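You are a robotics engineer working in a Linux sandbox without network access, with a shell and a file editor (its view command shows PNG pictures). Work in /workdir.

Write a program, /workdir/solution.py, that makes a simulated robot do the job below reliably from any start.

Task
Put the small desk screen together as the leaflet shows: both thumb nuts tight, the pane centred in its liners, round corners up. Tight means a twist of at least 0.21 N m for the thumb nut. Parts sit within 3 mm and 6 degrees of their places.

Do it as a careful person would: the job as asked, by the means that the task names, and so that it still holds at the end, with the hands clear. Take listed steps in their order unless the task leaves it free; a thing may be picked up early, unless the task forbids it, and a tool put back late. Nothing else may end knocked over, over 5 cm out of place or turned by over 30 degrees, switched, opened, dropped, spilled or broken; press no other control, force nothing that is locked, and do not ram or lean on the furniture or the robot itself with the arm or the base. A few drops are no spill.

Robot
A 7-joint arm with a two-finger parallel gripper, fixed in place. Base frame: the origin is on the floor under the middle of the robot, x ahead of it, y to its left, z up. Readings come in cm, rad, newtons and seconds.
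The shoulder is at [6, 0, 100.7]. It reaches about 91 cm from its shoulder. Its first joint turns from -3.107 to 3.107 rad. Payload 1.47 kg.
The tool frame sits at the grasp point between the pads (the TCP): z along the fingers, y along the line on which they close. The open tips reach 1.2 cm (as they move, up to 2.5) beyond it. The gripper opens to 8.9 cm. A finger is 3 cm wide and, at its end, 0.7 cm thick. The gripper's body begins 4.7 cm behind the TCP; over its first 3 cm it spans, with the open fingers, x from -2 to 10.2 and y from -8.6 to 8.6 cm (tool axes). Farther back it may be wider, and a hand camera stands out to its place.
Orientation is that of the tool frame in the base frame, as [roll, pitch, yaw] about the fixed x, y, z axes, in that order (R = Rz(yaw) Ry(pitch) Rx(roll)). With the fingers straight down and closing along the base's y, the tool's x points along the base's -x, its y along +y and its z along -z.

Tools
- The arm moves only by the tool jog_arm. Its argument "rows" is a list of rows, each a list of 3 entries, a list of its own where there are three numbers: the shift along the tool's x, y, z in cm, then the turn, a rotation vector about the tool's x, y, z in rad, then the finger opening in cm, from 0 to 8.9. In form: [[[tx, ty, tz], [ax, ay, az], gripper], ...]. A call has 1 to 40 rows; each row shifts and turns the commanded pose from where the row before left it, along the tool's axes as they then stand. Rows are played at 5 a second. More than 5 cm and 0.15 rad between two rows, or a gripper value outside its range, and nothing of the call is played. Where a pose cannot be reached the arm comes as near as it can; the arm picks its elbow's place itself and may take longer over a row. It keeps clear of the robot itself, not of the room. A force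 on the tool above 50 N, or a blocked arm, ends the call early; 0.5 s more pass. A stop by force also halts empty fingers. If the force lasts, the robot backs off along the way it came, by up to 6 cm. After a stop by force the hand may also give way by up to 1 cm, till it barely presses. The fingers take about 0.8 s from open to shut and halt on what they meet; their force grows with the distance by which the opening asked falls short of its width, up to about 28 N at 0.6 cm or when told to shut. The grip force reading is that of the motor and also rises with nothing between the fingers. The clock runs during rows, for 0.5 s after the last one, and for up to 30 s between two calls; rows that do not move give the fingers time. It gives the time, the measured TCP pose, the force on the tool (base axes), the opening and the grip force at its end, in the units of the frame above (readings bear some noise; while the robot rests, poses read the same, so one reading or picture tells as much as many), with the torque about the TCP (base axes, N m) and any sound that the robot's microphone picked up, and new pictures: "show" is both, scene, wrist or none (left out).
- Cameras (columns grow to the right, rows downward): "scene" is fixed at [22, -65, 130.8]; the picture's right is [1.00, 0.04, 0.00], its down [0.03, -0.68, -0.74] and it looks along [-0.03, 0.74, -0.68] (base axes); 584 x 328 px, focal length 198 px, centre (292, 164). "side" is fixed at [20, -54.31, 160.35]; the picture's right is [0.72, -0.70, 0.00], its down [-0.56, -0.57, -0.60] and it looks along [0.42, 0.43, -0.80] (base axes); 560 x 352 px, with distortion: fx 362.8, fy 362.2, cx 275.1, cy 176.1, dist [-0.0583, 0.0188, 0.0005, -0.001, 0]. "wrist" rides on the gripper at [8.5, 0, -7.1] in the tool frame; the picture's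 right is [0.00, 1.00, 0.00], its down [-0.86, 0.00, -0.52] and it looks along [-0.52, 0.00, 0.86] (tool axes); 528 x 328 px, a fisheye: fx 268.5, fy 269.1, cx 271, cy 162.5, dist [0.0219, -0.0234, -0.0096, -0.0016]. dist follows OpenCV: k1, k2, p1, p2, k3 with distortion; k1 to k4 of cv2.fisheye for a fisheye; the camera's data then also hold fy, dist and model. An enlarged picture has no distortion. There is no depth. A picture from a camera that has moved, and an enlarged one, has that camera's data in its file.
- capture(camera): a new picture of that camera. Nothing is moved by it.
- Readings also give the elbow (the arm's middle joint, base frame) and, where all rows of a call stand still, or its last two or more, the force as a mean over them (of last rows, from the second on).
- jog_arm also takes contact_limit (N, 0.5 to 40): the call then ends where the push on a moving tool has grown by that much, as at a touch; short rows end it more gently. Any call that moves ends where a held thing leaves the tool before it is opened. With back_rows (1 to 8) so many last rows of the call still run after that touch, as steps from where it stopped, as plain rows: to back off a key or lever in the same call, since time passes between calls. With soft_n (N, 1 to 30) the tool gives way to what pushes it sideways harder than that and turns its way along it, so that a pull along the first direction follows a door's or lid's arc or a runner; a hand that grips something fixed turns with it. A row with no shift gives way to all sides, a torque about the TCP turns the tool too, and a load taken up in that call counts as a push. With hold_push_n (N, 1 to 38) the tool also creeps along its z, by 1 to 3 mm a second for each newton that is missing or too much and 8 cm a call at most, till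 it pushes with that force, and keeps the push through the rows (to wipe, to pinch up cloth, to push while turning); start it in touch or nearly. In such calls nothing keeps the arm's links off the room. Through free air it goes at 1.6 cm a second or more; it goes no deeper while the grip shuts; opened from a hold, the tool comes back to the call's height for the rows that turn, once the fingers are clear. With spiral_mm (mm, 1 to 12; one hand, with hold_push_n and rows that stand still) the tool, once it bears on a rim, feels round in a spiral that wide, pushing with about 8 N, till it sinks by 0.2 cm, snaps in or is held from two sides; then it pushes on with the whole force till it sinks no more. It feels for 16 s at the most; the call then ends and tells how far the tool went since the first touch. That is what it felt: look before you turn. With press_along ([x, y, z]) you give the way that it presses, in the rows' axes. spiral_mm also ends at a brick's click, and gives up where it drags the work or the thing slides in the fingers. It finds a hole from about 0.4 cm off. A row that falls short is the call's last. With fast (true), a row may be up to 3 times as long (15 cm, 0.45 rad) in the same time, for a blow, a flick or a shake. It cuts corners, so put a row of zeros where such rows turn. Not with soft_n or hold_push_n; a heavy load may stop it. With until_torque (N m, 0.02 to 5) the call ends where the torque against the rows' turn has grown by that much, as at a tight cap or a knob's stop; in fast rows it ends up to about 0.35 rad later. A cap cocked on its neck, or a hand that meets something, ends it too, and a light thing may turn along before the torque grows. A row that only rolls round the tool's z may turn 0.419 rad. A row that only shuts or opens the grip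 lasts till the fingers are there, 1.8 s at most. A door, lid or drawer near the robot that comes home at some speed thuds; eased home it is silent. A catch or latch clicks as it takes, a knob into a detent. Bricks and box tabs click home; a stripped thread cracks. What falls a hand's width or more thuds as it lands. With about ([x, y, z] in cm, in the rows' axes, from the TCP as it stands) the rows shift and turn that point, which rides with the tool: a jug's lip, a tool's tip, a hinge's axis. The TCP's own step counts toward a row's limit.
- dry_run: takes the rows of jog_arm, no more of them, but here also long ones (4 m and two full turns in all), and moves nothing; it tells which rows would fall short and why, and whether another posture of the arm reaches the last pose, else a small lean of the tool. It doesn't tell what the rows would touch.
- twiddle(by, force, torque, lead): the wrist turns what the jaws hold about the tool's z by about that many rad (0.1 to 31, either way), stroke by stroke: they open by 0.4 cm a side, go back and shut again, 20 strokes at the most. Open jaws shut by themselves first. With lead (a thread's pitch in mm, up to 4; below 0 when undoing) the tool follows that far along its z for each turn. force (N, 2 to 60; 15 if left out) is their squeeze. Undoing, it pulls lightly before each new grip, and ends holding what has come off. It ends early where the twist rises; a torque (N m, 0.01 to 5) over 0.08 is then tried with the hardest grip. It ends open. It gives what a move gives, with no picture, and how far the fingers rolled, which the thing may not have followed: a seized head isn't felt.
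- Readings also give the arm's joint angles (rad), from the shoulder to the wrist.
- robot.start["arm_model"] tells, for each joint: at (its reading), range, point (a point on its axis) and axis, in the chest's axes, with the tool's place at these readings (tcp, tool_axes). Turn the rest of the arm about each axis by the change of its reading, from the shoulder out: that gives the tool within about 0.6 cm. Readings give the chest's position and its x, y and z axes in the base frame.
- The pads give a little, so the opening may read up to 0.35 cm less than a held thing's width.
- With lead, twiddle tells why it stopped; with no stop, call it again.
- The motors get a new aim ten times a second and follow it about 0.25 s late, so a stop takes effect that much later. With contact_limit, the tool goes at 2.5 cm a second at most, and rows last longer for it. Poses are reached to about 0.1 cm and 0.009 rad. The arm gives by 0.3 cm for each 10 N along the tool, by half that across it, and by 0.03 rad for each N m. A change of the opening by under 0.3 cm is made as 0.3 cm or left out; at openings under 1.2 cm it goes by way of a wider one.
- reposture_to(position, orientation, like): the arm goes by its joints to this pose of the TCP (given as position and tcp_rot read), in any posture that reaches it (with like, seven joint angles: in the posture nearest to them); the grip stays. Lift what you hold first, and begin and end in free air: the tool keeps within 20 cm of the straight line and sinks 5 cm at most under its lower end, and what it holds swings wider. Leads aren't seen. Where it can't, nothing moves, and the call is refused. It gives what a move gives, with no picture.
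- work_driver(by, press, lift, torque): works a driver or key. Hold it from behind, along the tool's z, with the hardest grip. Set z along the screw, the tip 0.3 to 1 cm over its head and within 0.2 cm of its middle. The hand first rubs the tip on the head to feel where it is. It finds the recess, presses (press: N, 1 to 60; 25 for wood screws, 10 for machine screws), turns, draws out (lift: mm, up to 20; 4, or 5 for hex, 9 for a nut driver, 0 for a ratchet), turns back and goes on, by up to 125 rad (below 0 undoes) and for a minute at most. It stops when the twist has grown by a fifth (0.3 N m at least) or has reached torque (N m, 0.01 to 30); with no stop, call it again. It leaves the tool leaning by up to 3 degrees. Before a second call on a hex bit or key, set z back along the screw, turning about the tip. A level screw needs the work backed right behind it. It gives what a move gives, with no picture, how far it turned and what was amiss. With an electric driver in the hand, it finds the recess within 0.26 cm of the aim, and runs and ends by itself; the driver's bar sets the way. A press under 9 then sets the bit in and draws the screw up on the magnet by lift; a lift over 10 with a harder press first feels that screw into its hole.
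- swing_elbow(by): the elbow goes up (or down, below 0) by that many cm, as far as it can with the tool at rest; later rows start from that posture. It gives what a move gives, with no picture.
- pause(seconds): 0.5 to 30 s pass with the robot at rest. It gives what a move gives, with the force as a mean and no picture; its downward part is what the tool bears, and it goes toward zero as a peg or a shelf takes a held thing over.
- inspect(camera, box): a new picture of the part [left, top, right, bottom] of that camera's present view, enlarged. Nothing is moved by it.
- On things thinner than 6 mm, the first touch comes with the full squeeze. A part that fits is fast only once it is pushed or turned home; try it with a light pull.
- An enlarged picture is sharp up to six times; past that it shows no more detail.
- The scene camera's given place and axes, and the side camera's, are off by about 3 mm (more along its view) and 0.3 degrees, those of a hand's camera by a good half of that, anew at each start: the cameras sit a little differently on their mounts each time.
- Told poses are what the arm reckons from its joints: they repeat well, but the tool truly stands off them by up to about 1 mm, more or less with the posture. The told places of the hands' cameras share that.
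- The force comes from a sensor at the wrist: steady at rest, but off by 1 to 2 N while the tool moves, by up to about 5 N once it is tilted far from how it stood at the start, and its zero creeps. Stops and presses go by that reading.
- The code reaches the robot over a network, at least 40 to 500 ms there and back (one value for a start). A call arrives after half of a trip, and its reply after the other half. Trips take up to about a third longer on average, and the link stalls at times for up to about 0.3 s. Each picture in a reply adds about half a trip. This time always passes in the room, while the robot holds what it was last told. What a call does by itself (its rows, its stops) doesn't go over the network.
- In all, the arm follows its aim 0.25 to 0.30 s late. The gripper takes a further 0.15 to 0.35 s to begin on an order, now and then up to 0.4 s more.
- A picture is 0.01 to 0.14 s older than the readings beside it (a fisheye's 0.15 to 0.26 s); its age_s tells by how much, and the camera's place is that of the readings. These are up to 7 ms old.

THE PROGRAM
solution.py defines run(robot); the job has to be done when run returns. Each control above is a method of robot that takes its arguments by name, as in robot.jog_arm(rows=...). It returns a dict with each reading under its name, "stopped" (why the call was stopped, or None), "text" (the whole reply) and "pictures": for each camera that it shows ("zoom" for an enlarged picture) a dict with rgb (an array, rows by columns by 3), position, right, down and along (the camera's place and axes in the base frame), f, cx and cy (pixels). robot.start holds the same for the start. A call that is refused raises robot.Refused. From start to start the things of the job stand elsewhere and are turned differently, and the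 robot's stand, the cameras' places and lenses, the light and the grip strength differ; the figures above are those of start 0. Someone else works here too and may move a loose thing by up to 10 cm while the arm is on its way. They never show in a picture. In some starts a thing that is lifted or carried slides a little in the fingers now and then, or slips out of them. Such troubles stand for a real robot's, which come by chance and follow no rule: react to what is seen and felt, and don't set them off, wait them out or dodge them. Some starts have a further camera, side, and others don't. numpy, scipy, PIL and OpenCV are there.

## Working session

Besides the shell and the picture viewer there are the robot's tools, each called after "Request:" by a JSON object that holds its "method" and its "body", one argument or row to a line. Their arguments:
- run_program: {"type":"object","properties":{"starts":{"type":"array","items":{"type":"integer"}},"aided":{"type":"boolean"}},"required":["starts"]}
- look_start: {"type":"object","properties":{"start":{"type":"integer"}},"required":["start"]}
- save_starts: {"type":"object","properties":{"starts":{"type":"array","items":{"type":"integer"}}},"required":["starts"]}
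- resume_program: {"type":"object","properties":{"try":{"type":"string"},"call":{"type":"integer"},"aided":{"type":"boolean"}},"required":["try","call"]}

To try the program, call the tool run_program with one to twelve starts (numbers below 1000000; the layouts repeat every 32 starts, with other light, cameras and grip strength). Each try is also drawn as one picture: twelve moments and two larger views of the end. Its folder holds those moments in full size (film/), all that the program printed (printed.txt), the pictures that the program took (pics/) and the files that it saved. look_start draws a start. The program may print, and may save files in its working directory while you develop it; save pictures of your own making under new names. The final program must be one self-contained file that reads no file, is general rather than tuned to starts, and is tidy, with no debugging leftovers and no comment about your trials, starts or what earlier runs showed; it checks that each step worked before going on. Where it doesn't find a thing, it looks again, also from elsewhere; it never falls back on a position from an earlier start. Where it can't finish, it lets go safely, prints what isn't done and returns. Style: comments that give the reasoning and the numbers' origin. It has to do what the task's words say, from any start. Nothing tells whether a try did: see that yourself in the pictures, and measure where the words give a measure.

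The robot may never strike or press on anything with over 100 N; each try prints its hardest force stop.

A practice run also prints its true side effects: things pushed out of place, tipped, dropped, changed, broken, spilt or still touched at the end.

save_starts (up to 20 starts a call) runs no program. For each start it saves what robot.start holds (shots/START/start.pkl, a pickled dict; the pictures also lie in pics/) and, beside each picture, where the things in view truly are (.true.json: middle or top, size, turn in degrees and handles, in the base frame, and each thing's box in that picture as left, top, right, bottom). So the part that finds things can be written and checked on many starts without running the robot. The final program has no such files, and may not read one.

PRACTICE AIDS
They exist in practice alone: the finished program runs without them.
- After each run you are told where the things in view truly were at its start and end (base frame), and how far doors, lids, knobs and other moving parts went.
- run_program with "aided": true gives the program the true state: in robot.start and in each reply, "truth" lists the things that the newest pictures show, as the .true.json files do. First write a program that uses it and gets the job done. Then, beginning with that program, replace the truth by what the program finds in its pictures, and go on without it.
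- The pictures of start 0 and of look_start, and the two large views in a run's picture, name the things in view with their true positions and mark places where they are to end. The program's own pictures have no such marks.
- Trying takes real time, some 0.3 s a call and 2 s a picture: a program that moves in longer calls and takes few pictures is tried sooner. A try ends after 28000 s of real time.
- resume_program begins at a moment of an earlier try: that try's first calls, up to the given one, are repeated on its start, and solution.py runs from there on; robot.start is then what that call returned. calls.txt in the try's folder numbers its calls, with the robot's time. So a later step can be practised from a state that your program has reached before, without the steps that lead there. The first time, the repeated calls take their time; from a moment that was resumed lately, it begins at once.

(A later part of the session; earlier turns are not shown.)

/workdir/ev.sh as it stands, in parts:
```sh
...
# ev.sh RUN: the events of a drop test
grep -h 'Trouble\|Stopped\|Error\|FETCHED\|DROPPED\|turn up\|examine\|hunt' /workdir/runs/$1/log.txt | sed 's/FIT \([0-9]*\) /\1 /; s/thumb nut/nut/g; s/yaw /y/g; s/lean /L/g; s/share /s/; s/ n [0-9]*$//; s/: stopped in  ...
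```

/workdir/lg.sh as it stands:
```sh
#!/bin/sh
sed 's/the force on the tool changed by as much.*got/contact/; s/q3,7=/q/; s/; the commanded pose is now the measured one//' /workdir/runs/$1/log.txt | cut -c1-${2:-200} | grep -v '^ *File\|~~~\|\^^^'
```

Request:
{"method": "run_program", "body": {
  "starts": [0,2,4,5,7,12,6,9,11,1,13,17],
  "aided": true
}}

```text
start 0: the program ran to its end; ended at 406 s after 159 calls; force stops 0; side effects: none; picture: runs/026_start0/film.png
truly, at the start (base frame, cm): screen foot plate middle [67.2, -21.6, 76.5], turned -65.0 degrees; screen clamp middle [71.8, 20.1, 78.6], turned -84.0 degrees; clamp liner middle [61.8, 22.3, 77.6], turned -78.0 degrees; screen clamp middle [71.9, 11.1, 78.6], turned -95.0 degrees; clamp liner middle [61.8, 17.3, 77.6], turned -110.0 degrees; frosted pane middle [62.0, -48.5, 84.7], turned 4.0 degrees; thumb nut middle [61.9, 11.8, 76.2], turned -90.0 degrees; thumb nut middle [61.9, 6.6, 76.2], turned -90.0 degrees; parts tray middle [68.3, 14.3, 75.5], turned -90.0 degrees
truly, at the end (base frame, cm): screen foot plate middle [67.2, -21.6, 76.5], turned -65.0 degrees; screen clamp middle [71.8, 20.1, 78.6], turned -84.0 degrees; clamp liner middle [54.8, -3.7, 77.2], turned 45.0 degrees; screen clamp middle [71.9, 11.1, 78.6], turned -95.0 degrees; clamp liner middle [70.7, -3.8, 77.2], turned -90.0 degrees; frosted pane middle [62.0, -48.5, 84.7], turned 4.0 degrees; thumb nut middle [61.9, 11.8, 76.2], turned -90.0 degrees; thumb nut middle [61.9, 6.6, 76.2], turned -90.0 degrees; parts tray middle [68.3, 14.3, 75.5], turned -90.0 degrees; leaflet middle [91.7, -13.9, 88.3], turned -91.0 degrees

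start 2: the program ran to its end; ended at 606 s after 228 calls; force stops 0; side effects: none; picture: runs/026_start2/film.png
truly, at the start (base frame, cm): screen foot plate middle [58.7, -11.1, 76.5], turned -81.0 degrees; screen clamp middle [66.1, 31.5, 78.6], turned -83.0 degrees; clamp liner middle [56.0, 33.6, 77.6], turned -77.0 degrees; screen clamp middle [66.2, 22.5, 78.6], turned -94.0 degrees; clamp liner middle [56.1, 28.6, 77.6], turned -109.0 degrees; frosted pane middle [61.2, -40.3, 84.7], turned -1.0 degrees; thumb nut middle [56.2, 23.1, 76.2], turned -89.0 degrees; thumb nut middle [56.3, 17.9, 76.2], turned -89.0 degrees; parts tray middle [62.7, 25.7, 75.5], turned -89.0 degrees
truly, at the end (base frame, cm): screen foot plate middle [58.7, -11.1, 76.5], turned -81.0 degrees; screen clamp middle [66.1, 31.5, 78.6], turned -83.0 degrees; clamp liner middle [47.7, 11.1, 77.2], turned -180.0 degrees; screen clamp middle [66.2, 22.5, 78.6], turned -94.0 degrees; clamp liner middle [57.7, 20.9, 76.2], turned -74.0 degrees; frosted pane middle [61.2, -40.3, 84.7], turned -1.0 degrees; thumb nut middle [56.2, 23.1, 76.2], turned -89.0 degrees; thumb nut middle [56.3, 17.9, 76.2], turned -89.0 degrees; parts tray middle [62.7, 25.7, 75.5], turned -89.0 degrees
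truly, parts that move: spray trigger turns from 0 (shut) to 19 (open) degrees: -0 at the start, -0 to -0 on the way, -0 at the end; spray nozzle turns from 0 (shut) to 90 (open) degrees: 0 at the start, 0 to 0 on the way, 0 at the end

start 4: the program ran to its end; ended at 333 s after 136 calls; force stops 0; side effects: none; picture: runs/026_start4/film.png
truly, at the start (base frame, cm): screen foot plate middle [63.1, -9.7, 76.5], turned -117.0 degrees; screen clamp middle [70.1, 31.7, 78.6], turned -81.0 degrees; clamp liner middle [60.0, 33.4, 77.6], turned -75.0 degrees; screen clamp middle [70.6, 22.7, 78.6], turned -92.0 degrees; clamp liner middle [60.3, 28.4, 77.6], turned -107.0 degrees; frosted pane middle [69.1, -43.9, 84.7], turned 8.0 degrees; thumb nut middle [60.5, 22.9, 76.2], turned -87.0 degrees; thumb nut middle [60.8, 17.7, 76.2], turned -87.0 degrees
truly, at the end (base frame, cm): screen foot plate middle [63.1, -9.7, 76.5], turned -117.0 degrees; screen clamp middle [70.1, 31.7, 78.6], turned -81.0 degrees; clamp liner middle [51.8, -3.7, 77.2], turned -179.0 degrees; screen clamp middle [70.6, 22.7, 78.6], turned -92.0 degrees; clamp liner middle [64.6, 19.5, 77.6], turned -119.0 degrees; frosted pane middle [69.1, -43.9, 84.7], turned 8.0 degrees; thumb nut middle [60.5, 22.9, 76.2], turned -87.0 degrees; thumb nut middle [60.8, 17.7, 76.2], turned -87.0 degrees; parts tray middle [66.9, 25.8, 75.5], turned -87.0 degrees; leaflet middle [90.2, -7.9, 88.3], turned -90.0 degrees
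truly, parts that move: spray trigger turns from 0 (shut) to 19 (open) degrees: -0 at the start, -0 to -0 on the way, -0 at the end; spray nozzle turns from 0 (shut) to 90 (open) degrees: 0 at the start, 0 to 0 on the way, 0 at the end

start 5: the program ran to its end; ended at 359 s after 140 calls; force stops 0; side effects: none; picture: runs/026_start5/film.png
truly, at the start (base frame, cm): screen foot plate middle [64.7, -10.4, 76.5], turned -89.0 degrees; screen clamp middle [61.2, 31.8, 78.6], turned -72.0 degrees; clamp liner middle [50.9, 31.8, 77.6], turned -66.0 degrees; screen clamp middle [63.1, 23.0, 78.6], turned -83.0 degrees; clamp liner middle [52.0, 26.9, 77.6], turned -98.0 degrees; frosted pane middle [60.5, -39.7, 84.7], turned 16.0 degrees; thumb nut middle [53.2, 21.6, 76.2], turned -78.0 degrees; thumb nut middle [54.3, 16.5, 76.2], turned -78.0 degrees; parts tray middle [59.0, 25.4, 75.5], turned -78.0 degrees
truly, at the end (base frame, cm): screen foot plate middle [64.7, -10.4, 76.5], turned -89.0 degrees; screen clamp middle [61.2, 31.8, 78.6], turned -72.0 degrees; clamp liner middle [49.0, 3.6, 77.2], turned 180.0 degrees; screen clamp middle [63.1, 23.0, 78.6], turned -83.0 degrees; clamp liner middle [58.8, 18.7, 77.6], turned -66.0 degrees; frosted pane middle [60.5, -39.7, 84.7], turned 16.0 degrees; thumb nut middle [53.2, 21.6, 76.2], turned -78.0 degrees; thumb nut middle [54.3, 16.5, 76.2], turned -78.0 degrees; parts tray middle [59.0, 25.4, 75.5], turned -78.0 degrees; leaflet middle [86.0, -7.6, 88.3], turned -90.0 degrees
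truly, parts that move: spray trigger turns from 0 (shut) to 19 (open) degrees: -0 at the start, -0 to -0 on the way, -0 at the end; spray nozzle turns from 0 (shut) to 90 (open) degrees: 0 at the start, 0 to 0 on the way, 0 at the end

start 7: the program ran to its end; ended at 381 s after 168 calls; force stops 0; side effects: none; picture: runs/026_start7/film.png
truly, at the start (base frame, cm): screen foot plate middle [59.2, -8.9, 76.5], turned 90.0 degrees; screen clamp middle [63.7, 31.6, 78.6], turned -85.0 degrees; clamp liner middle [53.7, 34.0, 77.6], turned -79.0 degrees; screen clamp middle [63.5, 22.6, 78.6], turned -96.0 degrees; clamp liner middle [53.6, 29.1, 77.6], turned -111.0 degrees; frosted pane middle [57.6, -36.6, 84.7], turned 5.0 degrees; thumb nut middle [53.5, 23.6, 76.2], turned -91.0 degrees; thumb nut middle [53.4, 18.4, 76.2], turned -91.0 degrees; parts tray middle [60.0, 25.9, 75.5], turned -91.0 degrees
truly, at the end (base frame, cm): screen foot plate middle [59.2, -8.9, 76.5], turned 90.0 degrees; screen clamp middle [63.7, 31.6, 78.6], turned -85.0 degrees; clamp liner middle [57.8, 1.8, 78.2], turned -85.0 degrees; screen clamp middle [63.5, 22.6, 78.6], turned -96.0 degrees; clamp liner middle [53.6, 29.1, 77.6], turned -111.0 degrees; frosted pane middle [57.6, -36.6, 84.7], turned 5.0 degrees; thumb nut middle [53.5, 23.6, 76.2], turned -91.0 degrees; thumb nut middle [53.4, 18.4, 76.2], turned -91.0 degrees; parts tray middle [60.0, 25.9, 75.5], turned -91.0 degrees; leaflet middle [87.8, 0.2, 88.3], turned -80.0 degrees; pane stand middle [57.6, -36.6, 77.2], turned -85.0 degrees
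truly, parts that move: spray trigger turns from 0 (shut) to 19 (open) degrees: -0 at the start, -0 to -0 on the way, -0 at the end; spray nozzle turns from 0 (shut) to 90 (open) degrees: 0 at the start, 0 to 0 on the way, 0 at the end

start 12: the program ran to its end; ended at 326 s after 140 calls; force stops 0; side effects: none; picture: runs/026_start12/film.png
truly, at the start (base frame, cm): screen foot plate middle [69.4, -14.9, 76.5], turned -98.0 degrees; screen clamp middle [71.5, 26.3, 78.6], turned -83.0 degrees; clamp liner middle [61.5, 28.4, 77.6], turned -77.0 degrees; screen clamp middle [71.6, 17.2, 78.6], turned -94.0 degrees; clamp liner middle [61.5, 23.4, 77.6], turned -109.0 degrees; frosted pane middle [58.6, -45.8, 84.7], turned -2.0 degrees; thumb nut middle [61.6, 17.9, 76.2], turned -89.0 degrees; thumb nut middle [61.7, 12.7, 76.2], turned -89.0 degrees; parts tray middle [68.1, 20.5, 75.5], turned -89.0 degrees
truly, at the end (base frame, cm): screen foot plate middle [69.4, -14.9, 76.5], turned -98.0 degrees; screen clamp middle [71.5, 26.3, 78.6], turned -83.0 degrees; clamp liner middle [55.6, 2.9, 77.2], turned 179.0 degrees; screen clamp middle [71.6, 17.2, 78.6], turned -94.0 degrees; clamp liner middle [55.6, -5.3, 77.2], turned -91.0 degrees; frosted pane middle [58.6, -45.8, 84.7], turned -2.0 degrees; thumb nut middle [61.6, 17.9, 76.2], turned -89.0 degrees; thumb nut middle [61.7, 12.7, 76.2], turned -89.0 degrees; parts tray middle [68.1, 20.5, 75.5], turned -89.0 degrees; leaflet middle [92.7, -13.6, 88.3], turned -86.0 degrees; pane stand middle [58.6, -45.8, 77.2], turned -92.0 degrees

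start 6: the program ran to its end; ended at 709 s after 261 calls; force stops 0; side effects: none; picture: runs/026_start6/film.png
truly, at the start (base frame, cm): screen foot plate middle [58.5, -17.7, 76.5], turned -86.0 degrees; screen clamp middle [58.9, 20.4, 78.6], turned -82.0 degrees; clamp liner middle [48.8, 22.2, 77.6], turned -76.0 degrees; screen clamp middle [59.2, 11.4, 78.6], turned -93.0 degrees; clamp liner middle [49.0, 17.2, 77.6], turned -108.0 degrees; frosted pane middle [49.9, -45.9, 84.7], turned -1.0 degrees; thumb nut middle [49.2, 11.7, 76.2], turned -88.0 degrees; thumb nut middle [49.4, 6.5, 76.2], turned -88.0 degrees; pane stand middle [49.9, -45.9, 77.2], turned -91.0 degrees; leaflet middle [81.5, -17.5, 88.3], turned -85.0 degrees
truly, at the end (base frame, cm): screen foot plate middle [58.5, -17.7, 76.5], turned -86.0 degrees; screen clamp middle [58.9, 20.4, 78.6], turned -82.0 degrees; clamp liner middle [48.8, 22.2, 77.6], turned -76.0 degrees; screen clamp middle [59.2, 11.4, 78.6], turned -93.0 degrees; clamp liner middle [49.0, 17.2, 77.6], turned -108.0 degrees; frosted pane middle [49.9, -45.9, 84.7], turned -1.0 degrees; thumb nut middle [55.7, 8.1, 76.2], turned 68.0 degrees; thumb nut middle [46.1, 7.4, 76.8], turned 78.0 degrees; parts tray middle [55.6, 14.5, 75.5], turned -88.0 degrees; leaflet middle [81.5, -17.5, 88.3], turned -85.0 degrees
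truly, parts that move: spray trigger turns from 0 (shut) to 19 (open) degrees: -0 at the start, -0 to -0 on the way, -0 at the end; spray nozzle turns from 0 (shut) to 90 (open) degrees: 0 at the start, 0 to 0 on the way, 0 at the end

start 9: the program ran to its end; ended at 1005 s after 331 calls; force stops 0; side effects: none; picture: runs/026_start9/film.png
truly, at the start (base frame, cm): screen foot plate middle [69.4, -16.2, 76.5], turned -105.0 degrees; screen clamp middle [69.1, 25.2, 78.6], turned -84.0 degrees; clamp liner middle [59.0, 27.5, 77.6], turned -78.0 degrees; screen clamp middle [69.1, 16.2, 78.6], turned -95.0 degrees; clamp liner middle [59.1, 22.5, 77.6], turned -110.0 degrees; frosted pane middle [61.6, -47.1, 84.7], turned -16.0 degrees; thumb nut middle [59.1, 17.0, 76.2], turned -90.0 degrees; thumb nut middle [59.1, 11.8, 76.2], turned -90.0 degrees; parts tray middle [65.6, 19.5, 75.5], turned -90.0 degrees
truly, at the end (base frame, cm): screen foot plate middle [69.4, -16.2, 76.5], turned -105.0 degrees; screen clamp middle [69.1, 25.2, 78.6], turned -84.0 degrees; clamp liner middle [59.0, 27.5, 77.6], turned -78.0 degrees; screen clamp middle [69.1, 16.2, 78.6], turned -95.0 degrees; clamp liner middle [59.1, 22.5, 77.6], turned -110.0 degrees; frosted pane middle [61.6, -47.1, 84.7], turned -16.0 degrees; thumb nut middle [59.1, 17.0, 76.2], turned -90.0 degrees; thumb nut middle [54.7, 1.7, 76.4], turned 179.0 degrees; leaflet middle [94.8, -15.4, 88.3], turned -97.0 degrees; parts tray middle [65.6, 19.5, 75.5], turned -90.0 degrees; pane stand middle [61.6, -47.1, 77.2], turned -106.0 degrees
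truly, parts that move: spray trigger turns from 0 (shut) to 19 (open) degrees: -0 at the start, -0 to -0 on the way, -0 at the end; spray nozzle turns from 0 (shut) to 90 (open) degrees: 0 at the start, 0 to 0 on the way, 0 at the end

start 11: the program ran to its end; ended at 292 s after 149 calls; force stops 0; side effects: none; picture: runs/026_start11/film.png
truly, at the start (base frame, cm): screen foot plate middle [62.2, -12.5, 76.5], turned -74.0 degrees; screen clamp middle [64.5, 25.7, 78.6], turned -84.0 degrees; clamp liner middle [54.5, 28.0, 77.6], turned -78.0 degrees; screen clamp middle [64.5, 16.7, 78.6], turned -95.0 degrees; clamp liner middle [54.5, 23.0, 77.6], turned -110.0 degrees; frosted pane middle [56.4, -41.9, 84.7], turned 17.0 degrees; thumb nut middle [54.5, 17.5, 76.2], turned -90.0 degrees; thumb nut middle [54.5, 12.3, 76.2], turned -90.0 degrees; pane stand middle [56.4, -41.9, 77.2], turned -73.0 degrees
truly, at the end (base frame, cm): screen foot plate middle [62.2, -12.5, 76.5], turned -74.0 degrees; screen clamp middle [64.5, 25.7, 78.6], turned -84.0 degrees; clamp liner middle [54.5, 28.0, 77.6], turned -78.0 degrees; screen clamp middle [64.5, 16.7, 78.6], turned -95.0 degrees; clamp liner middle [54.5, 23.0, 77.6], turned -110.0 degrees; frosted pane middle [56.4, -41.9, 84.7], turned 17.0 degrees; thumb nut middle [63.3, 16.4, 77.0], turned -92.0 degrees; thumb nut middle [58.5, 15.0, 76.6], turned -159.0 degrees; parts tray middle [61.0, 20.0, 75.5], turned -90.0 degrees; leaflet middle [86.3, -4.8, 88.3], turned -86.0 degrees
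truly, parts that move: spray trigger turns from 0 (shut) to 19 (open) degrees: -0 at the start, -0 to -0 on the way, -0 at the end; spray nozzle turns from 0 (shut) to 90 (open) degrees: 0 at the start, 0 to 0 on the way, 0 at the end

start 1: the program ran to its end; ended at 331 s after 147 calls; force stops 0; side effects: none; picture: runs/026_start1/film.png
truly, at the start (base frame, cm): screen foot plate middle [69.5, -16.5, 76.5], turned 77.0 degrees; screen clamp middle [67.8, 26.0, 78.6], turned -83.0 degrees; clamp liner middle [57.8, 28.1, 77.6], turned -77.0 degrees; screen clamp middle [67.9, 17.0, 78.6], turned -94.0 degrees; clamp liner middle [57.8, 23.1, 77.6], turned -109.0 degrees; frosted pane middle [62.5, -47.2, 84.7], turned 0.0 degrees; thumb nut middle [57.9, 17.6, 76.2], turned -89.0 degrees; thumb nut middle [58.0, 12.4, 76.2], turned -89.0 degrees; pane stand middle [62.5, -47.2, 77.2], turned -90.0 degrees
truly, at the end (base frame, cm): screen foot plate middle [69.5, -16.5, 76.5], turned 77.0 degrees; screen clamp middle [64.7, -0.6, 78.7], turned 147.0 degrees; clamp liner middle [57.8, 28.1, 77.6], turned -77.0 degrees; screen clamp middle [67.0, 23.3, 78.6], turned -117.0 degrees; clamp liner middle [57.8, 23.1, 77.6], turned -109.0 degrees; frosted pane middle [62.5, -47.2, 84.7], turned 0.0 degrees; thumb nut middle [57.9, 17.6, 76.2], turned -89.0 degrees; thumb nut middle [58.0, 12.4, 76.2], turned -89.0 degrees; parts tray middle [64.4, 20.2, 75.5], turned -89.0 degrees; leaflet middle [92.7, -8.3, 88.3], turned -94.0 degrees
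truly, parts that move: spray trigger turns from 0 (shut) to 19 (open) degrees: -0 at the start, -0 to -0 on the way, -0 at the end; spray nozzle turns from 0 (shut) to 90 (open) degrees: 0 at the start, 0 to 0 on the way, 0 at the end

start 13: the program ran to its end; ended at 292 s after 111 calls; force stops 0; side effects: none; picture: runs/026_start13/film.png
truly, at the start (base frame, cm): screen foot plate middle [59.5, -7.1, 76.5], turned 123.0 degrees; screen clamp middle [63.4, 31.6, 78.6], turned -86.0 degrees; clamp liner middle [53.5, 34.2, 77.6], turned -80.0 degrees; screen clamp middle [63.1, 22.5, 78.6], turned -97.0 degrees; clamp liner middle [53.3, 29.2, 77.6], turned -112.0 degrees; frosted pane middle [59.2, -38.8, 84.7], turned 13.0 degrees; thumb nut middle [53.2, 23.7, 76.2], turned -92.0 degrees; thumb nut middle [53.0, 18.5, 76.2], turned -92.0 degrees; parts tray middle [59.7, 25.9, 75.5], turned -92.0 degrees
truly, at the end (base frame, cm): screen foot plate middle [59.5, -7.1, 76.5], turned 123.0 degrees; screen clamp middle [63.5, 31.9, 78.6], turned -90.0 degrees; clamp liner middle [53.5, 34.2, 77.6], turned -80.0 degrees; screen clamp middle [57.7, 26.2, 79.5], turned 125.0 degrees; clamp liner middle [53.3, 29.2, 77.6], turned -112.0 degrees; frosted pane middle [59.2, -38.8, 84.7], turned 13.0 degrees; thumb nut middle [53.3, 23.7, 76.3], turned -91.0 degrees; thumb nut middle [53.0, 18.5, 76.2], turned -92.0 degrees; parts tray middle [59.7, 25.9, 75.5], turned -92.0 degrees; paper ball middle [73.0, 71.0, 76.6], turned -90.0 degrees; leaflet middle [86.6, -4.6, 88.3], turned -93.0 degrees
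truly, parts that move: spray trigger turns from 0 (shut) to 19 (open) degrees: -0 at the start, -0 to -0 on the way, -0 at the end; spray nozzle turns from 0 (shut) to 90 (open) degrees: 0 at the start, 0 to 0 on the way, 0 at the end

start 17: the program ran to its end; ended at 260 s after 102 calls; force stops 0; side effects: none; picture: runs/026_start17/film.png
truly, at the start (base frame, cm): screen foot plate middle [66.2, -2.8, 76.5], turned -88.0 degrees; screen clamp middle [69.3, 39.7, 78.6], turned -79.0 degrees; clamp liner middle [59.1, 41.1, 77.6], turned -73.0 degrees; screen clamp middle [70.1, 30.8, 78.6], turned -90.0 degrees; clamp liner middle [59.6, 36.1, 77.6], turned -105.0 degrees; frosted pane middle [64.4, -33.3, 84.7], turned 16.0 degrees; thumb nut middle [60.0, 30.7, 76.2], turned -85.0 degrees; thumb nut middle [60.5, 25.5, 76.2], turned -85.0 degrees
truly, at the end (base frame, cm): screen foot plate middle [66.2, -2.8, 76.5], turned -88.0 degrees; screen clamp middle [65.1, 10.8, 79.2], turned 41.0 degrees; clamp liner middle [59.1, 41.1, 77.6], turned -73.0 degrees; screen clamp middle [62.1, 18.5, 78.2], turned 109.0 degrees; clamp liner middle [59.6, 36.1, 77.6], turned -105.0 degrees; frosted pane middle [64.4, -33.3, 84.7], turned 16.0 degrees; thumb nut middle [60.0, 30.7, 76.2], turned -85.0 degrees; thumb nut middle [60.5, 25.5, 76.2], turned -85.0 degrees; parts tray middle [66.3, 33.7, 75.5], turned -85.0 degrees; leaflet middle [92.6, 1.7, 88.3], turned -83.0 degrees
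truly, parts that move: spray trigger turns from 0 (shut) to 19 (open) degrees: -0 at the start, -0 to -0 on the way, -0 at the end; spray nozzle turns from 0 (shut) to 90 (open) degrees: 0 at the start, 0 to 0 on the way, 0 at the end
```

```bash
cd /workdir; for s in 0 2 4 5 7 12 6 9 11 1 13 17; do echo "== $s: $(grep -h 'Trouble:\|Stopped\|Error\|FETCHED\|turn up' runs/026_start$s/log.txt | grep -v 'raise\|forced' | sed 's/: stopped in row.*//; s/   turn up.*lean \([0-9.]*\) tool.*/TU\1/; s/FETCHED /F/' | cut -c1-90 | tr '\n' '|')"; done
```

```text
== 0: F1 t 60.8|TU67.2|F2 t 184.7|TU82.0|F3 t 291.6|TU90.7|F4 t 395.4|RuntimeError: done|
== 2: F1 t 50.7|TU85.8|F2 t 188.8|TU85.9|Trouble: the fingers met something on the way to the liner.|Trouble: the liner is not where it was seen.|Trouble: the arm fell short of a pose.|Trouble: the arm fell short of a pose.|Trouble: the arm fell short of a pose.|Trouble: the arm fell short of a pose.|Trouble: the arm fell short of a pose.|Trouble: the arm fell short of a pose.|Stopped: the arm fell short of a pose. Not done: liner 1.|
== 4: F1 t 52.2|TU90.2|F2 t 166.4|TU85.6|F3 t 285.8|F4 t 322.6|RuntimeError: done|
== 5: F1 t 53.6|TU90.2|F2 t 175.9|TU97.1|F3 t 298.7|F4 t 347.0|RuntimeError: done|
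== 7: F1 t 46.0|Trouble: the liner is not where it was seen.|Trouble: the liner is not where it was seen.|Trouble: the liner is not where it was seen.|Trouble: the liner is not where it was seen.|Trouble: the liner is not where it was seen.|Trouble: the liner is not where it was seen.|Trouble: the liner is not where it was seen.|Trouble: the liner is not where it was seen.|Trouble: the liner is not where it was seen.|Stopped: the liner is not where it was seen. Not done: liner 1.|
== 12: F1 t 47.8|F2 t 98.5|TU87.7|F3 t 207.6|TU90.5|F4 t 315.6|RuntimeError: done|
== 6: F1 t 70.4|TU94.9|Trouble: the thumb nut is not between the fingers.|TU97.3|Trouble: the fingers met something on the way to the thumb nut.|TU90.6|Trouble: the thumb nut is not between the fingers.|Trouble: the arm fell short of a pose.|Trouble: the arm fell short of a pose.|Trouble: the arm fell short of a pose.|F2 t 514.3|TU179.3|TU90.0|F3 t 670.4|Trouble: the thumb nut is not where it was seen.|Stopped: the thumb nut is not where it was seen. Not done: thumb nut 1.|
== 9: F1 t 49.6|TU179.7|TU89.7|Trouble: the fingers met something on the way to the thumb nut.|TU94.2|Trouble: the fingers met something on the way to the thumb nut.|TU92.2|Trouble: the thumb nut is not between the fingers.|TU87.0|Trouble: the fingers met something on the way to the thumb nut.|TU93.9|Trouble: the thumb nut is not between the fingers.|RuntimeError: dev time limit|
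== 11: F1 t 48.8|F2 t 86.9|F3 t 126.3|Trouble: the thumb nut is not where it was seen.|Trouble: the thumb nut is not where it was seen.|Trouble: the thumb nut is not where it was seen.|Trouble: the thumb nut is not where it was seen.|Trouble: the thumb nut is not where it was seen.|Trouble: the thumb nut is not where it was seen.|Trouble: the thumb nut is not where it was seen.|Stopped: the thumb nut is not where it was seen. Not done: thumb nut 1.|
== 1: Trouble: the clamp is not where it was seen.|F1 t 81.5|F2 t 131.6|Trouble: a move was stopped|Trouble: the clamp is not where it was seen.|Trouble: the clamp is not where it was seen.|Trouble: the clamp is not where it was seen.|Trouble: the clamp is not where it was seen.|Trouble: the clamp is not where it was seen.|Trouble: the clamp is not where it was seen.|Trouble: the clamp is not where it was seen.|Stopped: the clamp is not where it was seen. Not done: clamp 1.|
== 13: F1 t 59.3|F2 t 133.5|F3 t 204.4|F4 t 276.8|RuntimeError: done|
== 17: F1 t 52.1|F2 t 100.3|F3 t 162.8|Trouble: the part slipped out of the fingers.|F4 t 247.5|RuntimeError: done|
```

```bash
cd /workdir && for s in 7 11 1; do echo "== $s"; ./lg.sh 026_start$s 150 | grep 'FIT\|DROP\|Trouble' | grep -v 'foot plate\|tray\|pane' | tail -22 | head -12; done
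```

```text
== 7
FIT 66 liner liner [57.96, 0.58, 75.81] yaw 101.5 lean 0.2 share 0.41 n 194
Trouble: the liner is not where it was seen.
FIT 69 clamp clamp [60.2, 22.94, 75.33] yaw -96.3 lean 0.1 share 0.90 n 579
FIT 69 clamp clamp [60.37, 31.34, 75.38] yaw -85.4 lean 0.0 share 0.89 n 692
FIT 70 thumb nut thumb nut [53.37, 18.36, 75.31] yaw -3.3 lean 0.0 share 0.94 n 186
FIT 70 thumb nut thumb nut [53.46, 23.57, 75.3] yaw 0.0 lean 0.0 share 0.93 n 178
FIT 71 liner liner [53.52, 29.09, 75.11] yaw 68.9 lean 0.0 share 0.82 n 176
FIT 71 liner liner [54.31, 19.37, 75.58] yaw 130.0 lean 0.0 share 0.51 n 310
FIT 72 examine liner [57.8, 1.73, 75.55] yaw 94.9 lean 3.1 share 0.85 n 538
FIT 73 examine liner [57.8, 1.73, 75.55] yaw 94.9 lean 3.1 share 0.85 n 538
FIT 74 liner liner [57.7, 1.4, 75.68] yaw 102.2 lean 0.0 share 0.42 n 245
Trouble: the liner is not where it was seen.
== 11
FIT 50 thumb nut thumb nut [63.26, 16.29, 75.9] yaw -0.1 lean 0.0 share 0.72 n 176
FIT 50 thumb nut thumb nut [58.48, 15.01, 75.48] yaw -0.0 lean 0.0 share 0.70 n 176
FIT 51 liner liner [54.44, 22.96, 75.2] yaw 69.9 lean 0.0 share 0.82 n 168
FIT 51 liner liner [54.46, 27.98, 75.23] yaw 101.8 lean 0.0 share 0.82 n 320
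FIT 52 thumb nut thumb nut [58.73, 15.02, 75.56] yaw -0.0 lean 0.0 share 0.42 n 185
Trouble: the thumb nut is not where it was seen.
FIT 55 clamp clamp [61.17, 25.33, 75.32] yaw -84.3 lean 0.0 share 0.92 n 690
FIT 55 clamp clamp [61.17, 16.91, 75.29] yaw -94.9 lean 0.0 share 0.91 n 607
FIT 56 thumb nut thumb nut [63.22, 16.29, 75.91] yaw -0.1 lean 0.0 share 0.72 n 175
FIT 56 thumb nut thumb nut [58.43, 15.0, 75.46] yaw -0.0 lean 0.0 share 0.72 n 176
FIT 57 liner liner [54.39, 22.95, 75.21] yaw 70.0 lean 0.1 share 0.85 n 168
FIT 57 liner liner [54.41, 27.97, 75.23] yaw 101.9 lean 0.0 share 0.83 n 315
== 1
FIT 54 thumb nut thumb nut [57.93, 12.38, 75.4] yaw -4.7 lean 0.0 share 0.92 n 186
FIT 54 thumb nut thumb nut [57.84, 17.59, 75.36] yaw -0.0 lean 0.0 share 0.90 n 178
FIT 55 liner liner [57.64, 28.19, 75.12] yaw 103.2 lean 0.1 share 0.83 n 360
FIT 55 liner liner [57.68, 23.14, 75.06] yaw 70.9 lean 0.1 share 0.81 n 175
FIT 56 clamp clamp [74.45, 19.56, 75.44] yaw 63.2 lean 0.1 share 0.58 n 424
Trouble: the clamp is not where it was seen.
FIT 59 clamp clamp [64.06, 24.79, 75.48] yaw -117.1 lean 0.1 share 0.94 n 464
FIT 59 clamp clamp [74.47, 19.57, 75.29] yaw 63.6 lean 0.1 share 0.70 n 522
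FIT 60 thumb nut thumb nut [57.92, 12.38, 75.38] yaw -1.6 lean 0.0 share 0.91 n 186
FIT 60 thumb nut thumb nut [57.85, 17.59, 75.4] yaw -0.0 lean 0.0 share 0.90 n 177
FIT 61 liner liner [57.66, 28.16, 75.09] yaw 103.5 lean 0.0 share 0.84 n 372
FIT 61 liner liner [57.7, 23.12, 75.06] yaw 70.9 lean 0.1 share 0.82 n 163
```

```bash
cd /workdir && for s in 2 6; do echo "== $s"; grep -n -B4 -A1 'fell short of a pose\.$' runs/026_start$s/log.txt | sed 's/ | chest pos[^|]*| chest axes[^|]*//; s/wrist_force[^|]*| wrist_torque[^|]*|//' | head -20 | cut -c1-520; done
```

```text
== 2
90-FIT 40 examine liner [53.16, 18.38, 76.54] yaw 2.5 lean 87.6 share 0.54 n 670
91-FIT 41 hunt liner [34.86, 4.9, 75.39] yaw 113.6 lean 0.4 share 0.62 n 259
92-FIT 41 hunt liner [49.76, 0.18, 75.28] yaw 9.6 lean 2.1 share 0.60 n 229
93-  #122 jog_ n=6  t=326.2 p=[32.73, -2.58, 88.92] F=[0.6, 0.5, 0.7] T=[-0.07, 0.13, -0.06] w=1.48 g=0.0 q3,7=0.6,-1.2,0.4 ['out of reach, approached as far as the arm can: row 1 (row 1: joint 2, 4 at its end (1 is at the shoulder); short by 2.2 cm and 0.0 rad)']
94:Trouble: the arm fell short of a pose.
95-t: 326.2 | position: [32.73, -2.58, 88.92] | tcp_rot: [-3.135, -0.539, 0.159] |  width: 1.48 | grip_force: 0.0 | joint angles: [0.557, -2.007, -1.244, 3.157, -1.44, 1.499, 0.375] | elbow: [-14.51, -18.6, 89.9] | out of reach, approached as far as the arm can: row 1 (row 1: joint 2, 4 at its end (1 is at the shoulder); short by 2.2 cm and 0.0 rad) | joints allow a turn about the tool's z of: [2.618, -3.316]
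--
105-FIT 48 examine liner [53.14, 18.39, 76.51] yaw 2.5 lean 86.1 share 0.54 n 663
106-FIT 49 hunt liner [33.71, 12.4, 75.46] yaw 94.7 lean 1.0 share 0.57 n 332
107-FIT 49 hunt liner [35.76, 5.35, 75.39] yaw 114.2 lean 0.3 share 0.55 n 311
108-  #142 jog_ n=6  t=376.6 p=[31.9, 8.59, 89.03] F=[0.6, 0.8, 0.4] T=[-0.11, 0.1, -0.07] w=1.48 g=0.1 q3,7=1.1,-1.2,0.6 ['out of reach, approached as far as the arm can: row 2 (row 2: joint 2, 4 at its end (1 is at the shoulder); short by 1.1 cm and 0.0 rad)']
109:Trouble: the arm fell short of a pose.
110-t: 376.6 | position: [31.9, 8.59, 89.03] | tcp_rot: [-3.14, -0.54, 0.413] |  width: 1.48 | grip_force: 0.1 | joint angles: [1.105, -2.018, -1.185, 3.163, -1.517, 1.583, 0.634] | elbow: [-1.91, -26.62, 89.81] | out of reach, approached as far as the arm can: row 2 (row 2: joint 2, 4 at its end (1 is at the shoulder); short by 1.1 cm and 0.0 rad) | joints allow a turn about the tool's z of: [2.443, -3.665]
--
120-FIT 56 examine liner [53.16, 17.98, 75.59] yaw 1.7 lean 83.8 share 0.57 n 628
121-FIT 57 hunt liner [35.21, 5.21, 75.2] yaw 114.4 lean 1.6 share 0.65 n 298
122-FIT 57 hunt liner [38.32, 4.57, 74.79] yaw 133.2 lean 2.1 share 0.52 n 264
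123-  #162 jog_ n=6  t=427.2 p=[33.1, -1.17, 88.9] F=[0.7, 0.8, 0.7] T=[-0.09, 0.15, -0.09] w=1.44 g=0.0 q3,7=0.7,-1.2,0.4 ['out of reach, approached as far as the arm can: row 1 (row 1: joint 2, 4 at its end (1 is at the shoulder); short by 1.1 cm and 0.0 rad)']
124:Trouble: the arm fell short of a pose.
125-t: 427.2 | position: [33.1, -1.17, 88.9] | tcp_rot: [3.14, -0.539, 0.173] |  width: 1.44 | grip_force: 0.0 | joint angles: [0.653, -2.018, -1.237, 3.161, -1.48, 1.529, 0.449] | elbow: [-12.58, -20.4, 89.6] | out of reach, approached as far as the arm can: row 1 (row 1: joint 2, 4 at its end (1 is at the shoulder); short by 1.1 cm and 0.0 rad) | joints allow a turn about the tool's z of: [2.618, -3.491]
== 6
96-FIT 51 examine thumb nut [46.7, 5.76, 77.12] yaw -76.8 lean 90.7 share 0.53 n 243
97-FIT 52 hunt thumb nut [31.24, 4.06, 76.7] yaw -152.9 lean 90.0 share 0.79 n 159
98-FIT 52 hunt thumb nut [46.08, 7.57, 77.1] yaw 92.1 lean 175.0 share 0.75 n 125
99-  #123 jog_ n=8  t=356.2 p=[34.58, 5.49, 88.96] F=[0.2, -1.1, -0.4] T=[0.16, 0.02, 0.09] w=1.48 g=0.1 q3,7=0.6,-0.7,0.6 ["out of reach, approached as far as the arm can: row 4 (row 4: the arm would meet the robot's body; short by 1.7 cm and 0.0 rad)"]
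100:Trouble: the arm fell short of a pose.
101-t: 356.2 | position: [34.58, 5.49, 88.96] | tcp_rot: [-3.136, -0.545, 0.192] |  width: 1.48 | grip_force: 0.1 | joint angles: [0.585, -1.133, -0.749, 3.156, -1.093, 0.641, 0.625] | elbow: [-12.81, -16.68, 116.6] | out of reach, approached as far as the arm can: row 4 (row 4: the arm would meet the robot's body; short by 1.7 cm and 0.0 rad) | joints allow a turn about the tool's z of: [0.0, -3.84]
--
113-FIT 60 hunt thumb nut [33.29, 10.77, 75.54] yaw 4.6 lean 4.9 share 0.56 n 186
114-FIT 61 examine thumb nut [43.59, 5.03, 77.29] yaw 93.7 lean 89.0 share 0.63 n 301
115-FIT 62 examine thumb nut [43.59, 5.03, 77.29] yaw 93.7 lean 89.0 share 0.63 n 301
116-  #144 jog_ n=6  t=412.7 p=[32.68, 3.08, 89.04] F=[0.3, -1.5, -0.3] T=[0.22, 0.05, 0.12] w=1.51 g=0.1 q3,7=0.8,-1.2,0.4 ['out of reach, approached as far as the arm can: row 1 (row 1: joint 2, 4 at its end (1 is at the shoulder); short by 2.2 cm and 0.0 rad)']
117:Trouble: the arm fell short of a pose.
118-t: 412.7 | position: [32.68, 3.08, 89.04] | tcp_rot: [-3.14, -0.543, 0.379] |  width: 1.51 | grip_force: 0.1 | joint angles: [0.77, -2.009, -1.239, 3.159, -1.436, 1.499, 0.37] | elbow: [-10.11, -22.5, 89.8] | out of reach, approached as far as the arm can: row 1 (row 1: joint 2, 4 at its end (1 is at the shoulder); short by 2.2 cm and 0.0 rad) | joints allow a turn about the tool's z of: [2.618, -3.316]
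--
133-FIT 72 examine thumb nut [43.0, 12.38, 75.99] yaw 90.2 lean 94.7 share 0.60 n 225
134-FIT 73 hunt thumb nut [28.66, 2.75, 76.13] yaw -154.2 lean 90.2 share 0.84 n 144
135-FIT 73 hunt thumb nut [29.61, 3.21, 76.25] yaw -155.6 lean 90.4 share 0.83 n 162
136-  #166 jog_ n=9  t=482.6 p=[33.27, 4.86, 88.95] F=[0.4, -1.3, -0.7] T=[0.21, 0.02, 0.11] w=1.48 g=0.0 q3,7=1.0,-1.1,0.8 ['out of reach, approached as far as the arm can: row 5 (row 5: joint 4 at its end (1 is at the shoulder); short by 3.6 cm and 0.0 rad)']
137:Trouble: the arm fell short of a pose.
138-t: 482.6 | position: [33.27, 4.86, 88.95] | tcp_rot: [-3.14, -0.548, 0.178] |  width: 1.48 | grip_force: 0.0 | joint angles: [0.965, -1.862, -1.126, 3.164, -1.508, 1.461, 0.775] | elbow: [-6.5, -26.3, 94.52] | out of reach, approached as far as the arm can: row 5 (row 5: joint 4 at its end (1 is at the shoulder); short by 3.6 cm and 0.0 rad) | joints allow a turn about the tool's z of: [2.269, -3.84]
```

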